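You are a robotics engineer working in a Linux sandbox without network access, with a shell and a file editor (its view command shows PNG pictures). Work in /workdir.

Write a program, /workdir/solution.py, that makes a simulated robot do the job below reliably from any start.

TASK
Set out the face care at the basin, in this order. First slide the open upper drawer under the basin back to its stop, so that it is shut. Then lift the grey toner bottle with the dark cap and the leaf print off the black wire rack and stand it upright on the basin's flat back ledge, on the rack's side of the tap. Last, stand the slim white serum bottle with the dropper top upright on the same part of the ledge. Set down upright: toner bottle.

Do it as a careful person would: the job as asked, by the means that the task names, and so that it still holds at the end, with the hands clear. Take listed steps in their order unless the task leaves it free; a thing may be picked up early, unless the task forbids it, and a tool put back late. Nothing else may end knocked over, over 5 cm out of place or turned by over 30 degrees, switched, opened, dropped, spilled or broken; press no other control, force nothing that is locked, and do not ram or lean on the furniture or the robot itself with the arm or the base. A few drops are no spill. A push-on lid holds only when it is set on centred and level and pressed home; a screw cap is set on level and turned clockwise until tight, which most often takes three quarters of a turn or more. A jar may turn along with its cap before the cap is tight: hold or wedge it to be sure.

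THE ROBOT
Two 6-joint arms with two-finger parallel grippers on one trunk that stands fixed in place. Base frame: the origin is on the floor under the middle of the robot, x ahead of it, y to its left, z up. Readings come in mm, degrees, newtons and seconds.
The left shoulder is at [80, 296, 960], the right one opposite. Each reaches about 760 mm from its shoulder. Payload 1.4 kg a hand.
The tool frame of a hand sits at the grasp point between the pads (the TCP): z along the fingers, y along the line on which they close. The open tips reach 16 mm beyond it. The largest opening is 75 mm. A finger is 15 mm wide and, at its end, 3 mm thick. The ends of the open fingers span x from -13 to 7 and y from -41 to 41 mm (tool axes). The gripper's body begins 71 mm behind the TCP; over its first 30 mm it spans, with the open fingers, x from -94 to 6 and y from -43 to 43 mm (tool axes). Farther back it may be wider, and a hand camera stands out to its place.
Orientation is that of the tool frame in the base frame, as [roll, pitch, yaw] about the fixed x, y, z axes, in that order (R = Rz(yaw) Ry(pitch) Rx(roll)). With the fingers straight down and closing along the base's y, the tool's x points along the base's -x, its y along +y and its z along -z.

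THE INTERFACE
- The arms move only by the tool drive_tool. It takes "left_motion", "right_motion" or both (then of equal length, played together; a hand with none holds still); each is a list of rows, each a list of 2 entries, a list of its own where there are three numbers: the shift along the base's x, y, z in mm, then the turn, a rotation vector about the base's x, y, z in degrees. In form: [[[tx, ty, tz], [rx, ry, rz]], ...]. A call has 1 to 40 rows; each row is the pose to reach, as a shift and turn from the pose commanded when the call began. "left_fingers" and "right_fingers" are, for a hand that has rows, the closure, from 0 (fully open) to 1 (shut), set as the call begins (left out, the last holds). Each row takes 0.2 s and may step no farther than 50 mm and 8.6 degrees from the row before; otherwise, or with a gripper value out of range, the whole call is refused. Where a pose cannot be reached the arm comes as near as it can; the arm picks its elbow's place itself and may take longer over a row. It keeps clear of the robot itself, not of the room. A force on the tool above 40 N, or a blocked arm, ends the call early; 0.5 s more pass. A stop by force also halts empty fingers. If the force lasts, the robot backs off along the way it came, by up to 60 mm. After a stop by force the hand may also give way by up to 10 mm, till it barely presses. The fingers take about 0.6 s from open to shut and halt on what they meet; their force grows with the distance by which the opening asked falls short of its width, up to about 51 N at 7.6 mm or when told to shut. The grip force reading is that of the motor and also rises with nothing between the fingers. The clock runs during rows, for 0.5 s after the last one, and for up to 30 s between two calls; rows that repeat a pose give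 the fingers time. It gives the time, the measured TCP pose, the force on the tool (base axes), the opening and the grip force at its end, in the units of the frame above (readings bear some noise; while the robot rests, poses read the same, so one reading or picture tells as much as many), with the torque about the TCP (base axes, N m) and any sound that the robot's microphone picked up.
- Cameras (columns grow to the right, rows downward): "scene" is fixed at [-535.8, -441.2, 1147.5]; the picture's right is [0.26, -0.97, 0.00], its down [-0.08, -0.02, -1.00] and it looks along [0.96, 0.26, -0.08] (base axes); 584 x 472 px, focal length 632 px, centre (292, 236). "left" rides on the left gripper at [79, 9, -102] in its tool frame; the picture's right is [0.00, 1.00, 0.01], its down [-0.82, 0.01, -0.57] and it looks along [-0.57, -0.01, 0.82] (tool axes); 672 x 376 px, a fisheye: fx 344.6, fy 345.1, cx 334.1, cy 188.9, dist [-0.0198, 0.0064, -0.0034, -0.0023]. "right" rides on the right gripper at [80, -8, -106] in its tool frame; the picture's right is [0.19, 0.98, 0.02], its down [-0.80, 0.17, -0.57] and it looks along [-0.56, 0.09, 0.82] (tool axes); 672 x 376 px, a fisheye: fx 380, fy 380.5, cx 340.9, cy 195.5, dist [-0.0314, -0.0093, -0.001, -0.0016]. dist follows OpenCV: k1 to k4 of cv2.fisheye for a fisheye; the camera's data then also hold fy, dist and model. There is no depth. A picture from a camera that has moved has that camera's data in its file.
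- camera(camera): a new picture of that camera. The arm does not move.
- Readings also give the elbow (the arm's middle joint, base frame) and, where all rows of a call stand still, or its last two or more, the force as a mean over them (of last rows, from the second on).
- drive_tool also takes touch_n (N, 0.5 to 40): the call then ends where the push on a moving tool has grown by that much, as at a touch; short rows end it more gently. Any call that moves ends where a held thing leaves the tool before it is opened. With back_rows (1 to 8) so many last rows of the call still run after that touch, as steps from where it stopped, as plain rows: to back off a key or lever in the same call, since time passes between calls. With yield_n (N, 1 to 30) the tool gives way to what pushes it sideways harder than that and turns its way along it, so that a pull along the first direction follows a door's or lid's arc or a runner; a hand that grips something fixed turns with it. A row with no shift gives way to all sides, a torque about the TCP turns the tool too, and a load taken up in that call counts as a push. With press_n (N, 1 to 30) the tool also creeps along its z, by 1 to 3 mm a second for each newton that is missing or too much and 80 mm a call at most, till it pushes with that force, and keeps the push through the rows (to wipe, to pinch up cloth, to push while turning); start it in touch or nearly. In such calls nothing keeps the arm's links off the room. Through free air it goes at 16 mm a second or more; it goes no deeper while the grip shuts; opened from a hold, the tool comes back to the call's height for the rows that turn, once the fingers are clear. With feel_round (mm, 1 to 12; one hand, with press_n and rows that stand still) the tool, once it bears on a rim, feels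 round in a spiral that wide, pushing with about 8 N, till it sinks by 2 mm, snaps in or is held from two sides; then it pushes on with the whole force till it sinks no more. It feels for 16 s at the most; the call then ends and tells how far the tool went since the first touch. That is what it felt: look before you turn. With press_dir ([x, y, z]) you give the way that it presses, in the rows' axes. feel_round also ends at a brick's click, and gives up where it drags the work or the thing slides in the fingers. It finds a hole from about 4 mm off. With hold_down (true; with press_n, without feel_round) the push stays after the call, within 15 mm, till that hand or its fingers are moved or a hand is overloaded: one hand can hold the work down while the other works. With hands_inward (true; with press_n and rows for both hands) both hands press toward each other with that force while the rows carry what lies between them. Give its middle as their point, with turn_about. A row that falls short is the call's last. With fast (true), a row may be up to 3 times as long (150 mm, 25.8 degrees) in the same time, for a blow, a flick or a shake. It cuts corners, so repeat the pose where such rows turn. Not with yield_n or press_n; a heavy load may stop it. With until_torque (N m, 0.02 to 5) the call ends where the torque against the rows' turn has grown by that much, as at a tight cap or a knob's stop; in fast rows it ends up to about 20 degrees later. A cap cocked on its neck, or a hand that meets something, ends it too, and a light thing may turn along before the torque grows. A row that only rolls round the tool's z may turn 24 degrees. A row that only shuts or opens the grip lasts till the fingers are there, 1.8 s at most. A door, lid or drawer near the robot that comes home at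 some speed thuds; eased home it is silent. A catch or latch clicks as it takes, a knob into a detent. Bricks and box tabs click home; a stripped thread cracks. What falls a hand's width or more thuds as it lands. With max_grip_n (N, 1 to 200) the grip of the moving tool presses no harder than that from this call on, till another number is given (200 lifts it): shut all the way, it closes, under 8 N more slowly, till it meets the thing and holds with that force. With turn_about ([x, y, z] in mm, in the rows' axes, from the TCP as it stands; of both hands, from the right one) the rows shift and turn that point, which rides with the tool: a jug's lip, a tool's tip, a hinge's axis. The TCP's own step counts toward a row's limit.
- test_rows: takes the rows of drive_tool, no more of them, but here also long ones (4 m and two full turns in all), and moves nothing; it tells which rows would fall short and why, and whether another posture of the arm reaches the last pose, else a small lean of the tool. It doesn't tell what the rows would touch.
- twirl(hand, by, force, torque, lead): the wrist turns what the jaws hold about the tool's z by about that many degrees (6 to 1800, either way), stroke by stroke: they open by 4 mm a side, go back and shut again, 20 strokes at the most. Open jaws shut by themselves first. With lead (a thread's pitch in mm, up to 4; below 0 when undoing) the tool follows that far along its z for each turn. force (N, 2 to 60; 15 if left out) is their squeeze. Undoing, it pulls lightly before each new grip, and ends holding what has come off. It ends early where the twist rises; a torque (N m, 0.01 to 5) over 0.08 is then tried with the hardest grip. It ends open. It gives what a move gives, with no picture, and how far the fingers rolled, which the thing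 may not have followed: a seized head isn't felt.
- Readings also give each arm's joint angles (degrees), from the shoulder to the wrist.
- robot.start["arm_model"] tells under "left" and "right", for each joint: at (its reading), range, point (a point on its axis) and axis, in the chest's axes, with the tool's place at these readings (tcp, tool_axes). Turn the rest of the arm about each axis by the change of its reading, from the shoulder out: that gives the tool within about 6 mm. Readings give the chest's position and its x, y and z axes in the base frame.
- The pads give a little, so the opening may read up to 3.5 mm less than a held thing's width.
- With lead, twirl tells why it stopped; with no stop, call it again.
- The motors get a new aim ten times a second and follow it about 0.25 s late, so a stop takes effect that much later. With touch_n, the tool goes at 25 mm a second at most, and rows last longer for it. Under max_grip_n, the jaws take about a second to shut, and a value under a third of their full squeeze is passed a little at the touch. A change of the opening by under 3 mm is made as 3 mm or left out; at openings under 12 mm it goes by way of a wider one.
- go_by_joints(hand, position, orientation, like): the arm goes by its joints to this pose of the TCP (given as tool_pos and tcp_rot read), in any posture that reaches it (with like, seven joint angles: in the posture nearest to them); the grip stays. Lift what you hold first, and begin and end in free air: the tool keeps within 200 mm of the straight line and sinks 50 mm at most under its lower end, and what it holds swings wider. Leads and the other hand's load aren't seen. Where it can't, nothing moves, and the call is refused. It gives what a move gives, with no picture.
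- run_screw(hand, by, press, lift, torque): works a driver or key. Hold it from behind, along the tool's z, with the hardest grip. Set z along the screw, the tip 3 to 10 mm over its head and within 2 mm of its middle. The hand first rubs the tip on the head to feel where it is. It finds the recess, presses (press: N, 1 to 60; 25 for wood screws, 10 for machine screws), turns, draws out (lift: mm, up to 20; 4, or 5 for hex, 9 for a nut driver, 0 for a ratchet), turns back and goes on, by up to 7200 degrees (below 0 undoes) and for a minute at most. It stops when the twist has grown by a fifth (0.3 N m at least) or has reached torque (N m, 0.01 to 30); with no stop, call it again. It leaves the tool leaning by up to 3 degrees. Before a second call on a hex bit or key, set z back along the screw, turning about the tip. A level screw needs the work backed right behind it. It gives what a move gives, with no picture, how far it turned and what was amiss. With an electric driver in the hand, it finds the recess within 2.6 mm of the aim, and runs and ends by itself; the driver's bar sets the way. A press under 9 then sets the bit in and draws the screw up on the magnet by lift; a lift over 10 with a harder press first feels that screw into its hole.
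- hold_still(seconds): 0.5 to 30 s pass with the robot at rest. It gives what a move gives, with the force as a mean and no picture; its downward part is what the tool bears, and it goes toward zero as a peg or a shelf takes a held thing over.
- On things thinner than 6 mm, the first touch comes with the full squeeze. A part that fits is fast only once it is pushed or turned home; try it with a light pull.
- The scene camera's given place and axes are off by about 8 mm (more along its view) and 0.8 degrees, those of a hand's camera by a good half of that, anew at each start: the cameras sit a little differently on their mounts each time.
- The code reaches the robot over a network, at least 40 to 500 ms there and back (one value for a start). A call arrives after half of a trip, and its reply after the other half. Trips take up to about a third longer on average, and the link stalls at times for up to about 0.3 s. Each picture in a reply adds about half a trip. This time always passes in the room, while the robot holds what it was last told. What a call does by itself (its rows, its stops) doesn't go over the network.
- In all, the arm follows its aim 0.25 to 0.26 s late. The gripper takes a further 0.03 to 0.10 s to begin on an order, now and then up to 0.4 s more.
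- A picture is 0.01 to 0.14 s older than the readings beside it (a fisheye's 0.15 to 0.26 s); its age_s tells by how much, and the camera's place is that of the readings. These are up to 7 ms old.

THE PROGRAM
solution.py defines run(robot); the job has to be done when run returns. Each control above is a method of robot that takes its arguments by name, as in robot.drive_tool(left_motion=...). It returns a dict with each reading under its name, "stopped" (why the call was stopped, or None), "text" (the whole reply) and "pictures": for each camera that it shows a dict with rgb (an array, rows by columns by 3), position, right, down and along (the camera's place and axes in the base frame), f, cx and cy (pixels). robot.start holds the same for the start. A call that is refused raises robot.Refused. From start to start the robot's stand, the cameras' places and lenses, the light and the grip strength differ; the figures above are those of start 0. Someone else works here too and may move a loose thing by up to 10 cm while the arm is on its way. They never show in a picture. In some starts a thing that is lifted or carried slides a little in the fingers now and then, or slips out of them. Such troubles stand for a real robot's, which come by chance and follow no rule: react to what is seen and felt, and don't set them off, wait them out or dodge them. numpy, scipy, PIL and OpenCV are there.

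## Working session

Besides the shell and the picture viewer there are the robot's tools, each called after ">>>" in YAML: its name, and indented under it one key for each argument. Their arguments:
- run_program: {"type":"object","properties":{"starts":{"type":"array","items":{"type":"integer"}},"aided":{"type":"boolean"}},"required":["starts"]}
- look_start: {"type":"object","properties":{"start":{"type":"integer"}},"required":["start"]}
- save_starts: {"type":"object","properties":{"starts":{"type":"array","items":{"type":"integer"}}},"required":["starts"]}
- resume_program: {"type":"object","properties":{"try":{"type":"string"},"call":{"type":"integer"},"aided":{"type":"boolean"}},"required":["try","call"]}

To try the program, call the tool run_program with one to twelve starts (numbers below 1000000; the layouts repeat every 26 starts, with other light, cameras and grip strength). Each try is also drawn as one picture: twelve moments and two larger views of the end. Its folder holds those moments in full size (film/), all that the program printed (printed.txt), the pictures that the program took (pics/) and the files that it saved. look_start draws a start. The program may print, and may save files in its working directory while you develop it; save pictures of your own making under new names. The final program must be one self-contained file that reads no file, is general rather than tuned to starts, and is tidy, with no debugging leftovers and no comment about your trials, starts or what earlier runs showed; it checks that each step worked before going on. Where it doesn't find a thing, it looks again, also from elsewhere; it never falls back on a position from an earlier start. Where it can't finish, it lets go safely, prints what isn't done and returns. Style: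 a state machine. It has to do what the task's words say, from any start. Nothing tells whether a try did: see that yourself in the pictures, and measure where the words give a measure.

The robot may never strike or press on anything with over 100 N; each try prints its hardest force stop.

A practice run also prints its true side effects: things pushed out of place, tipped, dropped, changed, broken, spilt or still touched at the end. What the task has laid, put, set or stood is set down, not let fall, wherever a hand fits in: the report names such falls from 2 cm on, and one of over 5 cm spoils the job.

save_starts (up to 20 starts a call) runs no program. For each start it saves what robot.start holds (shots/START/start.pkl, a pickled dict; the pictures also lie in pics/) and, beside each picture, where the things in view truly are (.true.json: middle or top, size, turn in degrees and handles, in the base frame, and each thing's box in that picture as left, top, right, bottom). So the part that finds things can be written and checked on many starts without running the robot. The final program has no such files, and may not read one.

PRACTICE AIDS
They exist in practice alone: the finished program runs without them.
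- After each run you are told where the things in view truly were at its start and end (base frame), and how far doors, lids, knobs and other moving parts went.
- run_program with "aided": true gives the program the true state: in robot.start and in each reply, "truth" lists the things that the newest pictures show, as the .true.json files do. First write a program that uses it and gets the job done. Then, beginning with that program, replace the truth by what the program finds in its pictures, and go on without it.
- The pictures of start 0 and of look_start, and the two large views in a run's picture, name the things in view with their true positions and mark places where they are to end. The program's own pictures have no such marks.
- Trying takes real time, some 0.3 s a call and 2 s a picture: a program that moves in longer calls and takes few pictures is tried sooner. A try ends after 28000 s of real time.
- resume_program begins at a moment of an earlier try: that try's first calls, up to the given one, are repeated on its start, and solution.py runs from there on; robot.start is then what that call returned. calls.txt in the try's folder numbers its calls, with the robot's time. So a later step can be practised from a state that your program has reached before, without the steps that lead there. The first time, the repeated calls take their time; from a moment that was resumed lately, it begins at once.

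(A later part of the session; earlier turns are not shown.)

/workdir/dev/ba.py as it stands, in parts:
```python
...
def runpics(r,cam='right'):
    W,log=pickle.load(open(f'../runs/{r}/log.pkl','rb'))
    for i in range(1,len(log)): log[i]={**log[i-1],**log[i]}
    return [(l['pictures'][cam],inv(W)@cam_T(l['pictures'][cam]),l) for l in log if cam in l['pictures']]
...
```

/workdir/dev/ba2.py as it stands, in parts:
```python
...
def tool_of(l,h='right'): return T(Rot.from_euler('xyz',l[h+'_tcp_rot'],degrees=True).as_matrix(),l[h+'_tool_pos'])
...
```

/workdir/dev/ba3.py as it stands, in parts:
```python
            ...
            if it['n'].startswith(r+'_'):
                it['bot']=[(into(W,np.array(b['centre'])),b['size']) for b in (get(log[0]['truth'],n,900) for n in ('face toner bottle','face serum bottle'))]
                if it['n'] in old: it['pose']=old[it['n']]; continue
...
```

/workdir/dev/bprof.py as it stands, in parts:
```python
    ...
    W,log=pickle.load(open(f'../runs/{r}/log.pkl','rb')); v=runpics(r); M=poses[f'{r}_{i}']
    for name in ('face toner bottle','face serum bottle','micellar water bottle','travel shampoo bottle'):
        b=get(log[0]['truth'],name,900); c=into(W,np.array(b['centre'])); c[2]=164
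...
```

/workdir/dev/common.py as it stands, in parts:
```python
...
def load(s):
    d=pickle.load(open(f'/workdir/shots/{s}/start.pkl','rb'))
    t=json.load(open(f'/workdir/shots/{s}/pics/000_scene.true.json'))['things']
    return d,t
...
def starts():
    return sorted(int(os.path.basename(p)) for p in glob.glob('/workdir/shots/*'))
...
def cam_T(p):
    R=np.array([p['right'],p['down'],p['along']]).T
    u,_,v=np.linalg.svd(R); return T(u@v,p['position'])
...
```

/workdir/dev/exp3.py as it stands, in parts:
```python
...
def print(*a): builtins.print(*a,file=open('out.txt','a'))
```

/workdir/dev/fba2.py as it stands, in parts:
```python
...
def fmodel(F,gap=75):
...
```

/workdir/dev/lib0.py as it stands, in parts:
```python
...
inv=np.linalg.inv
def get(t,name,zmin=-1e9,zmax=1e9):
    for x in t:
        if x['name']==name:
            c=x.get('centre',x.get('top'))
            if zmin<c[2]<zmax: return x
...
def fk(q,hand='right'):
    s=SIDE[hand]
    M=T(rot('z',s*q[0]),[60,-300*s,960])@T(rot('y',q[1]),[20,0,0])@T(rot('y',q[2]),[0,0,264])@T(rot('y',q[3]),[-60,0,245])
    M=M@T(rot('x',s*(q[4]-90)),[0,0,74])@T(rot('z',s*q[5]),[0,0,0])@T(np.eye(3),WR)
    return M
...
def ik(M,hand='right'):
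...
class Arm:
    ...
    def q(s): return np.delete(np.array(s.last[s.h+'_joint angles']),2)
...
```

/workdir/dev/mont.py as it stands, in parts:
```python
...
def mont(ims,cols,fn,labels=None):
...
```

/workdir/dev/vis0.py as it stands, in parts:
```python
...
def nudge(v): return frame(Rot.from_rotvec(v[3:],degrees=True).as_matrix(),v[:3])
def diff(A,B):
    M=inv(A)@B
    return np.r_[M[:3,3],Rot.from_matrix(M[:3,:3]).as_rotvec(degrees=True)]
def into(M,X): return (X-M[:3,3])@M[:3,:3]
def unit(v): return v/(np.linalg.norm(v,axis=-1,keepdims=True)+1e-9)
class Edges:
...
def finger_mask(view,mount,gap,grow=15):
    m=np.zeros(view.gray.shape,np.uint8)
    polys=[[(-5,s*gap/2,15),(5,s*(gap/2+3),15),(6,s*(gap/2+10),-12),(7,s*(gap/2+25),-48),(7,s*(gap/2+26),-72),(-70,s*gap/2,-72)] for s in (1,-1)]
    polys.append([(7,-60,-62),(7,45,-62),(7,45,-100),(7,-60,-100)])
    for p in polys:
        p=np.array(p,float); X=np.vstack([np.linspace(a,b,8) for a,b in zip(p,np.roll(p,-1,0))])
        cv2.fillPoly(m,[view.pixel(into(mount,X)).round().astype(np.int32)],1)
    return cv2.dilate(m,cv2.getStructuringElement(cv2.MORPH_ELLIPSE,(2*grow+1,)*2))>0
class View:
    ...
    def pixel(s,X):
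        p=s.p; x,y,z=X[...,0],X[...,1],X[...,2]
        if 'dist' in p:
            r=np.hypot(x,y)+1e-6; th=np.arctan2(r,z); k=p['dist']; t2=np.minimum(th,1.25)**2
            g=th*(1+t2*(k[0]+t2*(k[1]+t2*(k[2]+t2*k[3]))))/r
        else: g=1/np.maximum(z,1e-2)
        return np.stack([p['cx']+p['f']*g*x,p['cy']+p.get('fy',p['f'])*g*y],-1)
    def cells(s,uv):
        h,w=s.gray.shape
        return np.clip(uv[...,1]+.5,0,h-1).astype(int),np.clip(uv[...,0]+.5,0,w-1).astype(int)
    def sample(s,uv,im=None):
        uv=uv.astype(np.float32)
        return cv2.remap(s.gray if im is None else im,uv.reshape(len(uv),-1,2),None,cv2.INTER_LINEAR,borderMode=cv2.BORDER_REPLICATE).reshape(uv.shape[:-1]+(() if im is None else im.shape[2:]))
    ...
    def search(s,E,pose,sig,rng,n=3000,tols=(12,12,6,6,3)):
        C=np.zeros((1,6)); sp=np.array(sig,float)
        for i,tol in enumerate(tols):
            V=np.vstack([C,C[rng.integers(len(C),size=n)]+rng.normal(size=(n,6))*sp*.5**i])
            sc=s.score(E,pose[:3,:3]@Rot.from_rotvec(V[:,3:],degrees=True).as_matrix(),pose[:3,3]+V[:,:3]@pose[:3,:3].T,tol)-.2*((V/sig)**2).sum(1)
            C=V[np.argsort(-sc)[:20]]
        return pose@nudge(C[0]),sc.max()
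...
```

View /tmp/a.png

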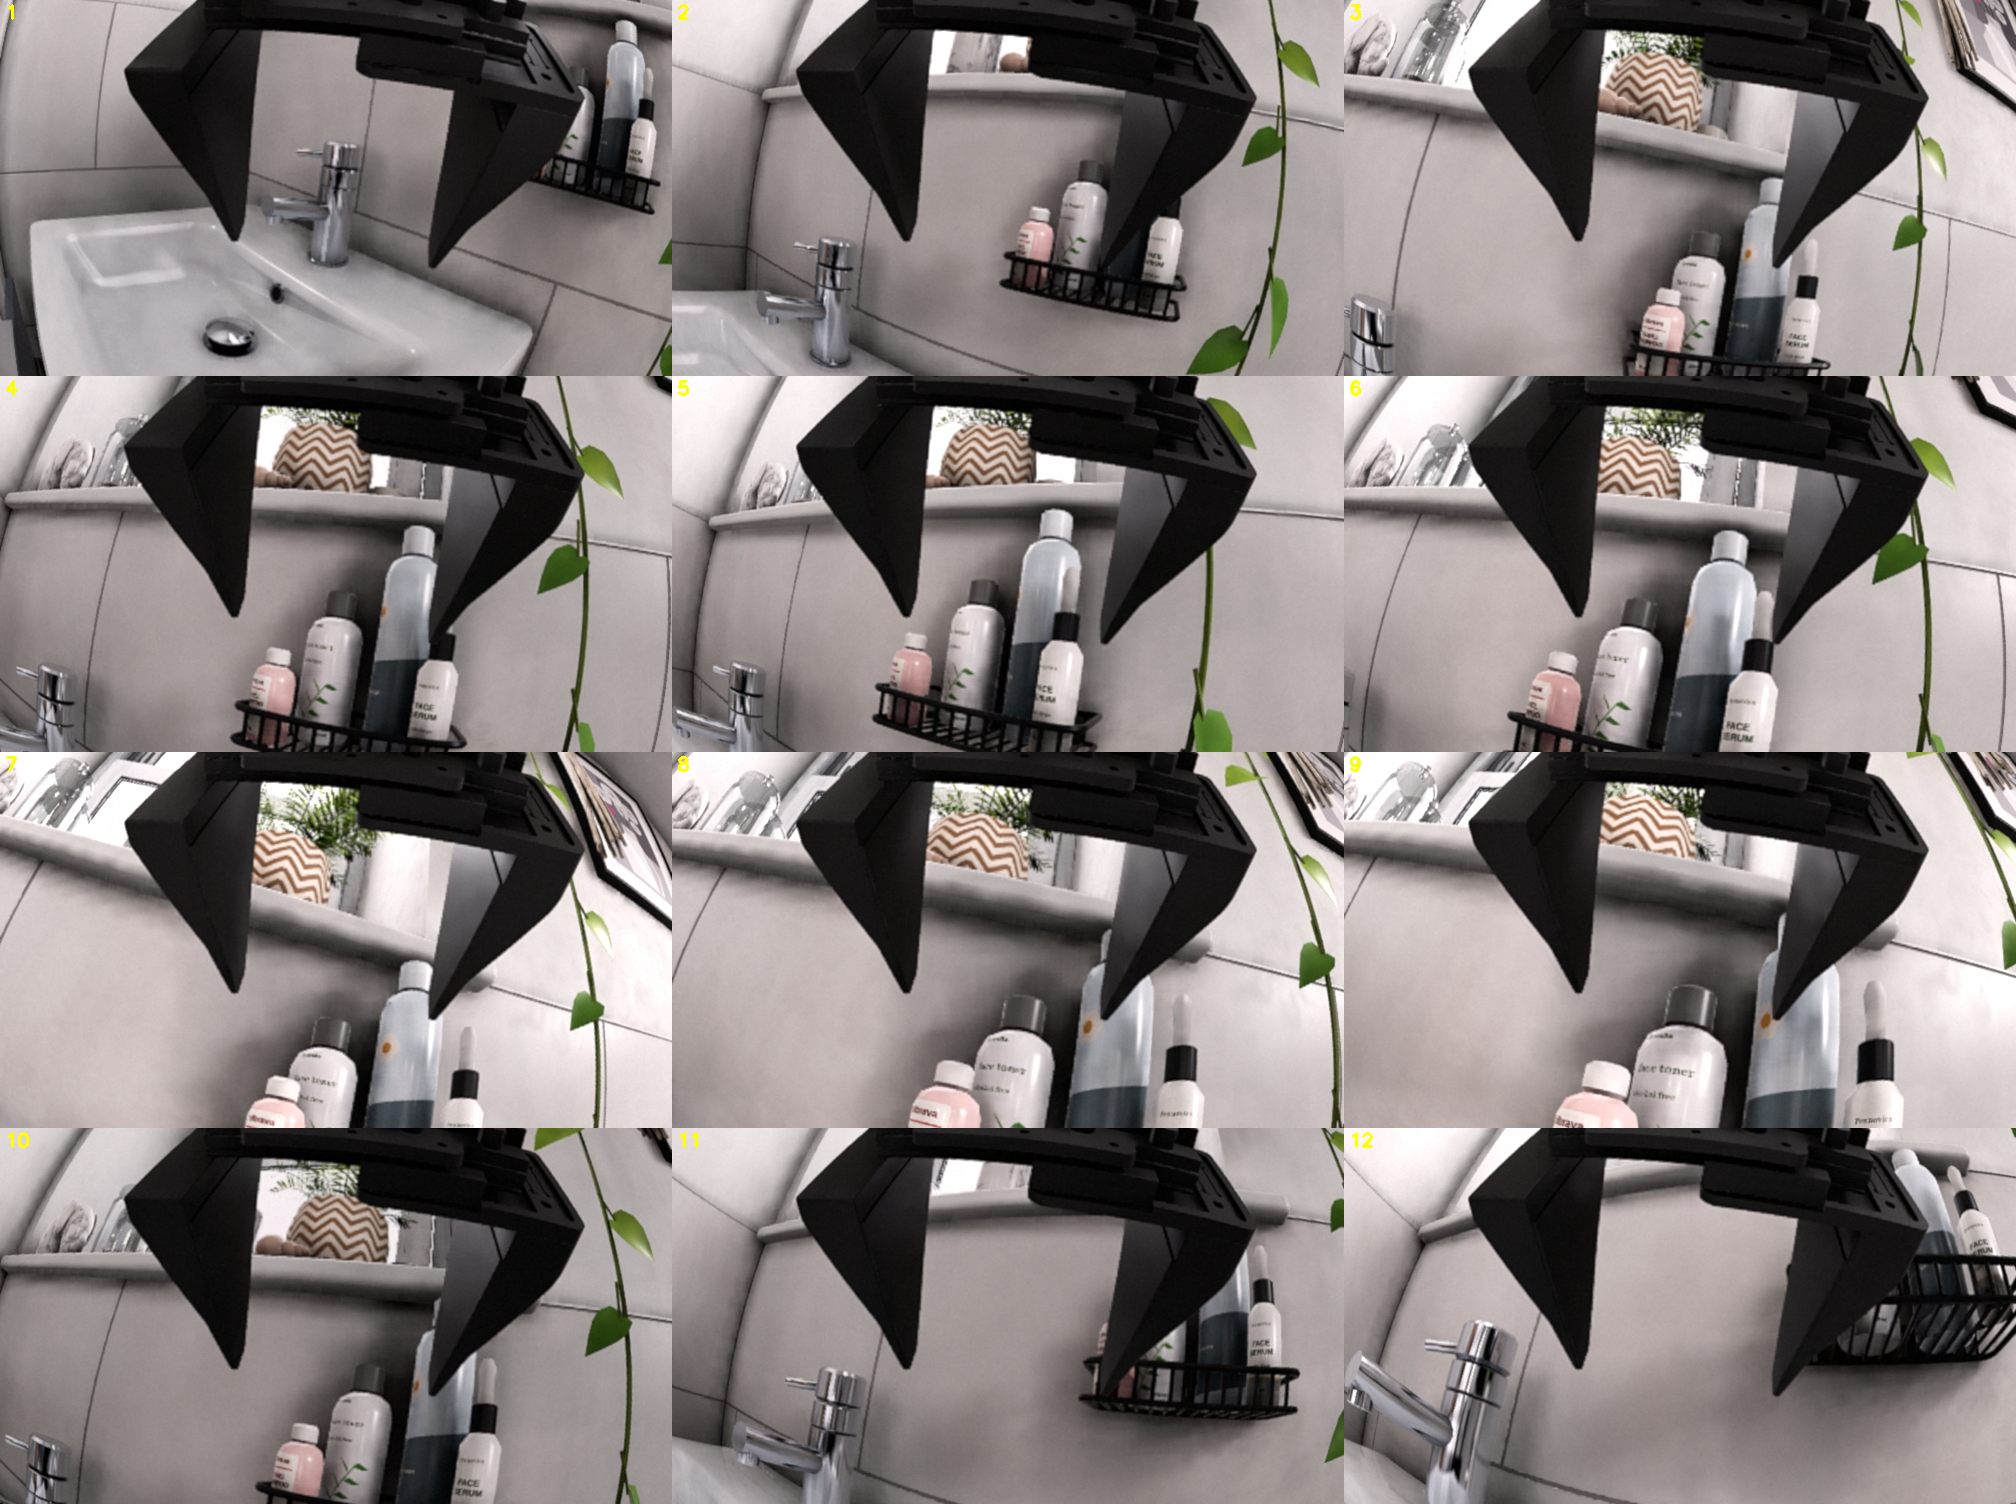

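```bash
cd /workdir/dev; cat > fric.py <<'E'
from ba3 import *
from lib0 import fk,ik
np.set_printoptions(precision=2)
poses=pickle.load(open('poses3.pkl','rb')); cov=pickle.load(open('cov3.pkl','rb'))
for r in ['004_start0','004_start10']+[f'006_start{s}' for s in (2,7,12,16,23)]:
    W,log=pickle.load(open(f'../runs/{r}/log.pkl','rb')); v=runpics(r)
    Q=np.array([np.delete(l['right_joint angles'],2) for p,M,l in v[1:]]); C=np.array([ik(l['cmd']) for p,M,l in v[1:]])
    D=np.diff(Q,axis=0); E=(Q-C)[1:]
    print(r,'up',np.array([np.mean(E[D[:,j]>1,j]) for j in range(6)]),'down',np.array([np.mean(E[D[:,j]<-1,j]) for j in range(6)]),'sd',np.array([np.std(E[D[:,j]>1,j]) for j in range(6)]))
    if r=='006_start12': print(np.c_[D,E])
    p,_,l=v[1]; pr=inv(tool_of(l))@cam_T(p); sig=[3,3,6,.4,.4,.4]; V=View(p); Ef=Edges(fmodel(F),2)
    mount=V.fit(Ef,V.search(Ef,pr,sig,rng,n=800)[0],pr,sig)[0]
    Ms=[poses[f'{r}_{i}'] for i in range(1,len(v))]
    Ws=[np.linalg.cholesky(inv(cov[f'{r}_{i}']*2+np.diag(np.square([.5,.5,.5,.1,.1,.1])))).T for i in range(1,len(v))]
    S=np.vstack([np.zeros(6),np.clip(D,-1,1)])
    def G(q):
        a=np.radians([q[1],q[1]+q[2]-13.8,q[1]+q[2]+q[3]]); M=fk(q); rr=np.hypot(M[0,3]-60,M[1,3]+300)-20-264*np.sin(a[0])-252*np.sin(a[1])
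        t4=rr/240*.12; t3=t4+np.sin(a[1])*.5; t2=t3+np.sin(a[0])*.8
        return np.array([0,t2,t3,t4*5,0,0])
    def errs(x):
        return [diff(inv(W)@fk(q+x[:6]-s*x[6:12]+G(q)*x[12:18])@inv(fk(q))@tool_of(l)@mount@nudge(x[18:]),M) for q,s,M,(p,_,l) in zip(Q,S,Ms,v[1:])]
    out=[]
    for sb,sg,sm in((1e-3,1e-3,1e-3),(.5,1e-3,1e-3),(.5,1,1e-3),(.5,1,1)):
        s=least_squares(lambda x:np.concatenate([w@e for w,e in zip(Ws,errs(x))]+[x[:6]/2,x[6:12]/sb,x[12:18]/sg,x[18:]/sm/[1,1,1,.4,.4,.4]]),np.zeros(24),loss='soft_l1',x_scale='jac'); out.append(s.cost)
    print('   cost',np.array(out),'offs',s.x[:6],'backlash',s.x[6:12],'sag',s.x[13:16],'mount',s.x[18:])
E
python fric.py
```

```text
004_start0 up [-0.1  -0.4  -0.45 -0.64 -0.4  -0.29] down [0.19 0.46 0.54 0.7  0.39 0.27] sd [0.1  0.13 0.33 0.14 0.18 0.27]
   cost [117.7  110.16  95.32  67.58] offs [-0.08 -1.94  1.97 -1.93 -0.57 -3.66] backlash [0.05 0.11 0.02 0.05 0.   0.06] sag [ 1.02 -1.77  0.01] mount [-0.61  4.42 -5.01  0.21 -0.43 -0.11]
004_start10 up [-0.2  -0.53 -0.45 -0.5  -0.23 -0.19] down [0.17 0.62 0.48 0.78 0.16 0.4 ] sd [0.08 0.21 0.13 0.11 0.09 0.1 ]
   cost [68.21 42.81 30.7  26.62] offs [-0.49 -2.03  1.19 -1.55 -1.62  1.12] backlash [0.12 0.14 0.14 0.07 0.09 0.12] sag [ 1.11 -0.21  0.13] mount [-0.18  0.66 -1.31 -0.32 -0.26 -0.06]
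006_start2 up [-0.2  -0.67 -0.47 -0.18 -0.48 -0.15] down [0.26 0.76 0.55 0.51 0.39 0.4 ] sd [0.06 0.12 0.33 0.26 0.13 0.12]
   cost [121.   104.01  88.43  75.45] offs [-0.06 -2.04  2.24 -2.56 -0.85 -1.48] backlash [0.19 0.06 0.08 0.01 0.1  0.07] sag [ 0.89 -0.67  1.03] mount [-1.3   4.11 -0.9   0.26 -0.32  0.09]
006_start7 up [-0.27 -0.39 -0.35 -0.47 -0.46 -0.38] down [0.16 0.43 0.66 0.32 0.24 0.1 ] sd [0.13 0.09 0.13 0.23 0.2  0.12]
   cost [103.85  95.72  89.    70.45] offs [ 0.03 -0.5  -0.44 -1.4   0.41  1.4 ] backlash [ 0.09  0.07  0.   -0.01  0.    0.08] sag [0.43 1.29 1.58] mount [-1.44  1.01 -0.48  0.61 -0.21  0.54]
006_start12 up [-0.26 -0.53 -0.4  -0.27 -0.36 -0.26] down [0.22 0.55 0.5  0.53 0.2  0.29] sd [0.11 0.13 0.21 0.31 0.12 0.19]
[[ -9.1   -5.    -3.5   -3.4   12.1    3.1    0.33   0.42   0.67   0.41  -0.19  -0.42]
 [ 10.    29.6  -37.8   22.    34.3   32.2   -0.15  -0.47  -0.02   0.24  -0.35  -0.02]
 [-14.4  -25.3   34.1  -32.5  -26.2  -32.8    0.16   0.65  -0.83   0.85   0.09   0.38]
 [-12.9   -8.3    9.6   -5.9  -20.4  -11.5    0.09   0.51  -0.36   0.28  -0.04   0.29]
 [ 10.4    9.4   -1.8  -13.8   25.1    5.7   -0.26  -0.38   0.41   0.78  -0.38  -0.17]
 [ 12.    20.6  -24.2   11.5   31.    14.3   -0.2   -0.68   0.69  -0.48  -0.51  -0.57]
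 [ -6.6   -3.9    7.4  -13.8  -15.   -12.3    0.35   0.63  -0.16   0.37   0.45   0.34]
 [ -3.4    3.2   -4.8   -0.4   -3.3   -1.5    0.19  -0.39   0.57  -0.24   0.26   0.25]
 [  3.3  -17.5   14.8   12.2  -13.     3.2   -0.31   0.54  -0.38  -0.4    0.18  -0.28]
 [  5.9    5.3   10.1  -11.1   -5.1    0.9   -0.4   -0.45  -0.39   0.34   0.03  -0.39]
 [ -4.6   13.9    3.1  -29.3   -2.3   -7.2    0.19  -0.72  -0.25   0.68   0.34   0.51]
 [  1.8    0.6  -21.3   50.6  -13.4    6.9   -0.1   -0.56   0.8   -0.62   0.39  -0.1 ]
 [ 21.2    5.1  -12.5   40.3  -15.1  -12.4   -0.42  -0.62   0.38  -0.07   0.08  -0.03]]
   cost [94.95 70.45 62.27 57.65] offs [ 0.25  1.6  -1.14  1.14  0.31 -0.11] backlash [ 0.18  0.04 -0.01  0.01  0.07  0.16] sag [-0.39 -0.05  1.69] mount [-0.15  1.62  0.96  0.26  0.09  0.07]
006_start16 up [-0.18 -0.64 -0.14 -0.75 -0.47 -0.4 ] down [0.2  0.53 0.72 0.59 0.35 0.43] sd [0.03 0.16 0.12 0.56 0.14 0.29]
   cost [92.9  70.66 66.02 58.69] offs [ 0.89 -1.72  1.04 -1.63  1.15  1.27] backlash [ 0.2   0.05  0.04  0.    0.06 -0.03] sag [0.86 0.06 0.39] mount [-0.63  1.71 -0.75  0.09 -0.36  0.1 ]
006_start23 up [-0.16 -0.66 -0.42 -0.18 -0.31 -0.22] down [0.29 0.58 0.55 0.64 0.36 0.23] sd [0.1  0.05 0.26 0.22 0.2  0.13]
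   cost [95.69 73.75 69.91 59.4 ] offs [-0.77  0.58 -0.79  0.87 -2.74 -0.96] backlash [0.18 0.05 0.02 0.12 0.15 0.15] sag [ 0.14 -0.14  1.01] mount [-1.05  0.6   0.74  0.39 -0.04  0.47]
```

```bash
cd /workdir/dev; cat > bprof2.py <<'E'
from ba3 import *
poses=pickle.load(open('poses3.pkl','rb'))
out=[]
for name in ('face toner bottle','face serum bottle','micellar water bottle','travel shampoo bottle'):
    st=[]; sz=[]
    for r in ['004_start0','004_start10']+[f'006_start{s}' for s in (2,7,12,16,23)]:
        W,log=pickle.load(open(f'../runs/{r}/log.pkl','rb')); b=get(log[0]['truth'],name,900); c=into(W,np.array(b['centre'])); H=b['size'][2]; c[2]=164
        for i,(p,M,l) in enumerate(runpics(r)):
            if i==0 or (r[2]=='6' and i not in(2,3,4,5,6,10)): continue
            M=poses[f'{r}_{i}']; v=View(p); v.free&=~finger_mask(v,inv(tool_of(l))@cam_T(p),75,5)
            d=unit((c-M[:3,3])*[1,1,0]); s=np.array([d[1],-d[0],0])
            zz,uu=np.mgrid[110:-5:-1/6,-30:30:1/6]*H/100
            uv=v.pixel(into(M,c+uu[...,None]*s+zz[...,None]*[0,0,1]))
            im=v.sample(uv,v.rgb).astype(np.float32); im[~v.free[v.cells(uv)]]=np.nan; st.append(im)
    im=np.nan_to_num(np.nanmedian(st,0)).astype(np.uint8)
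    for z in range(0,111,10): im[min((110-z)*6,689),::6]=(255,0,0); cv2.putText(im,str(z),(0,(110-z)*6),0,.4,(255,255,0))
    for u in range(-25,30,5): im[::6,(u+30)*6]=(255,0,0)
    out.append(im)
    S=np.array([get(load(s)[1],name,900)['size'] for s in starts() if get(load(s)[1],name,900)]); print(name,S.mean(0),S.std(0),(S[:,0]/S[:,2]*50).mean(),(S[:,0]/S[:,2]*50).std())
mont(out,4,'/tmp/a.png')
E
python bprof2.py 2>/dev/null
```

```text
face toner bottle [ 40.2  40.2 118.7] [0.9 0.9 2.6] 16.930159250591515 0.6061926773485385
face serum bottle [ 26.2  26.2 122.3] [0.8 0.8 3.2] 10.715742814919144 0.43653566512397207
```

View /tmp/a.png

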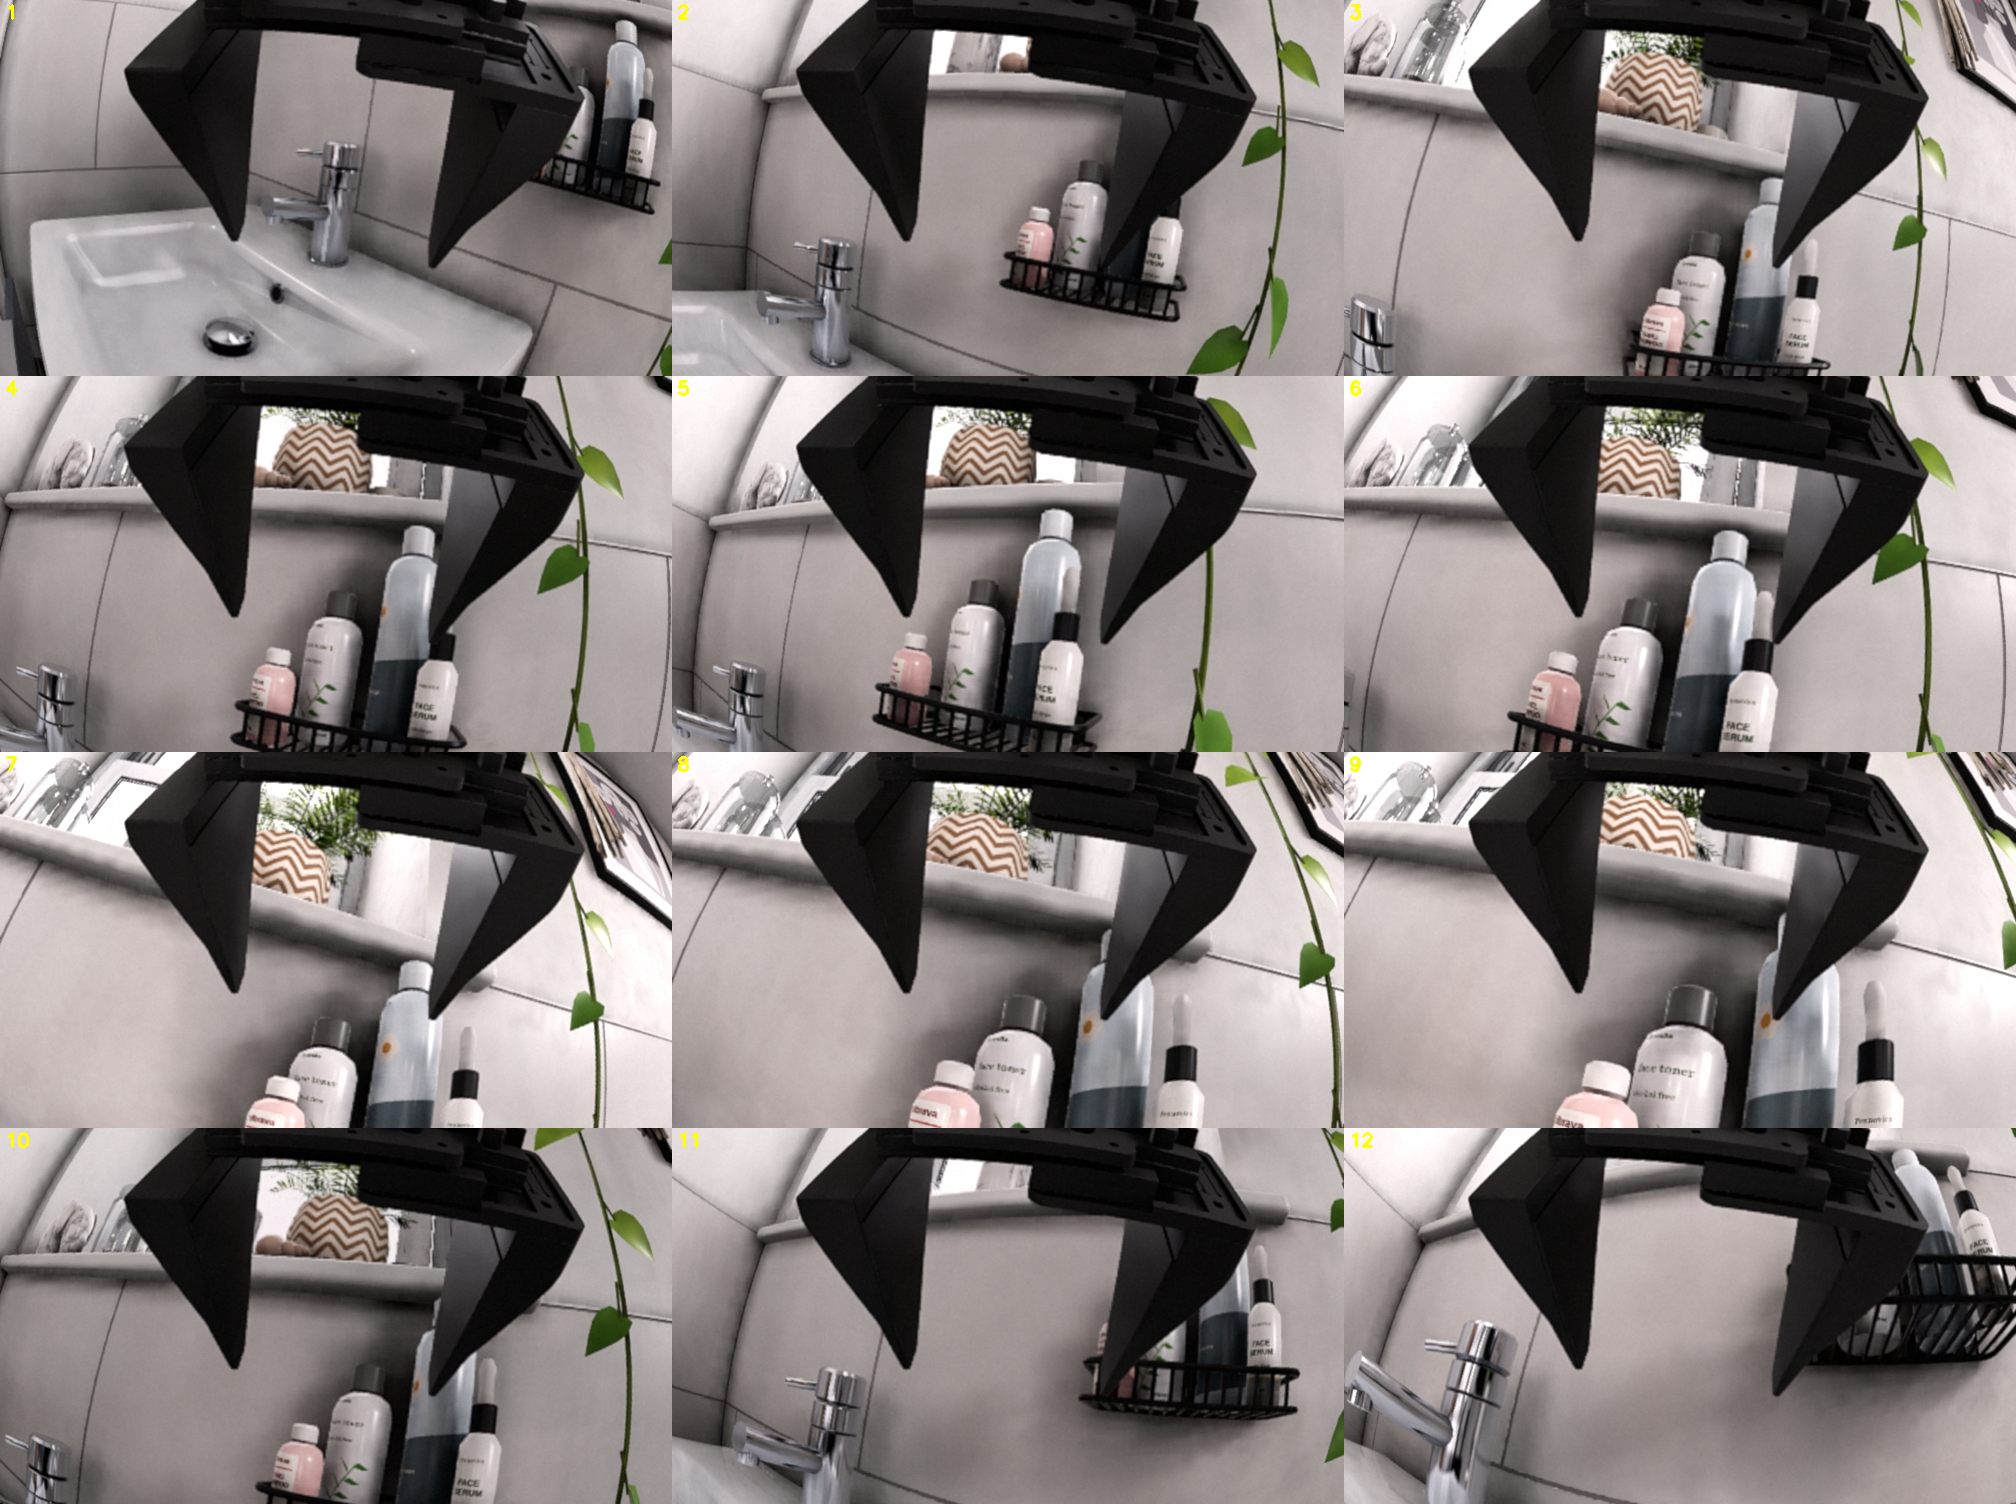

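```bash
cd /workdir/dev; python - <<'E'
s=open('bprof2.py').read()
s=s.replace("b=get(log[0]['truth'],name,900); c=","b=next(get(l['truth'],name,900) for l in log if 'truth' in l and get(l['truth'],name,900)); c=")
s=s.replace("zz,uu=np.mgrid[110:-5:-1/6,-30:30:1/6]*H/100","zz,uu=np.mgrid[110:-5:-1/6,-30:30:1/6]; zz=zz*H/100; uu=uu*b['size'][0]/40")
open('bprof2.py','w').write(s)
E
python bprof2.py 2>&1 | grep -v Warn | tail -8
```

```text
face toner bottle [ 40.2  40.2 118.7] [0.9 0.9 2.6] 16.930159250591515 0.6061926773485385
face serum bottle [ 26.2  26.2 122.3] [0.8 0.8 3.2] 10.715742814919144 0.43653566512397207
micellar water bottle [ 43.4  43.4 166.7] [0.6 0.6 3.7] 13.012798628250103 0.41646677521540326
travel shampoo bottle [29.2 29.2 66.3] [0.7 0.7 1.5] 22.050581055215307 0.2393975164055821
```

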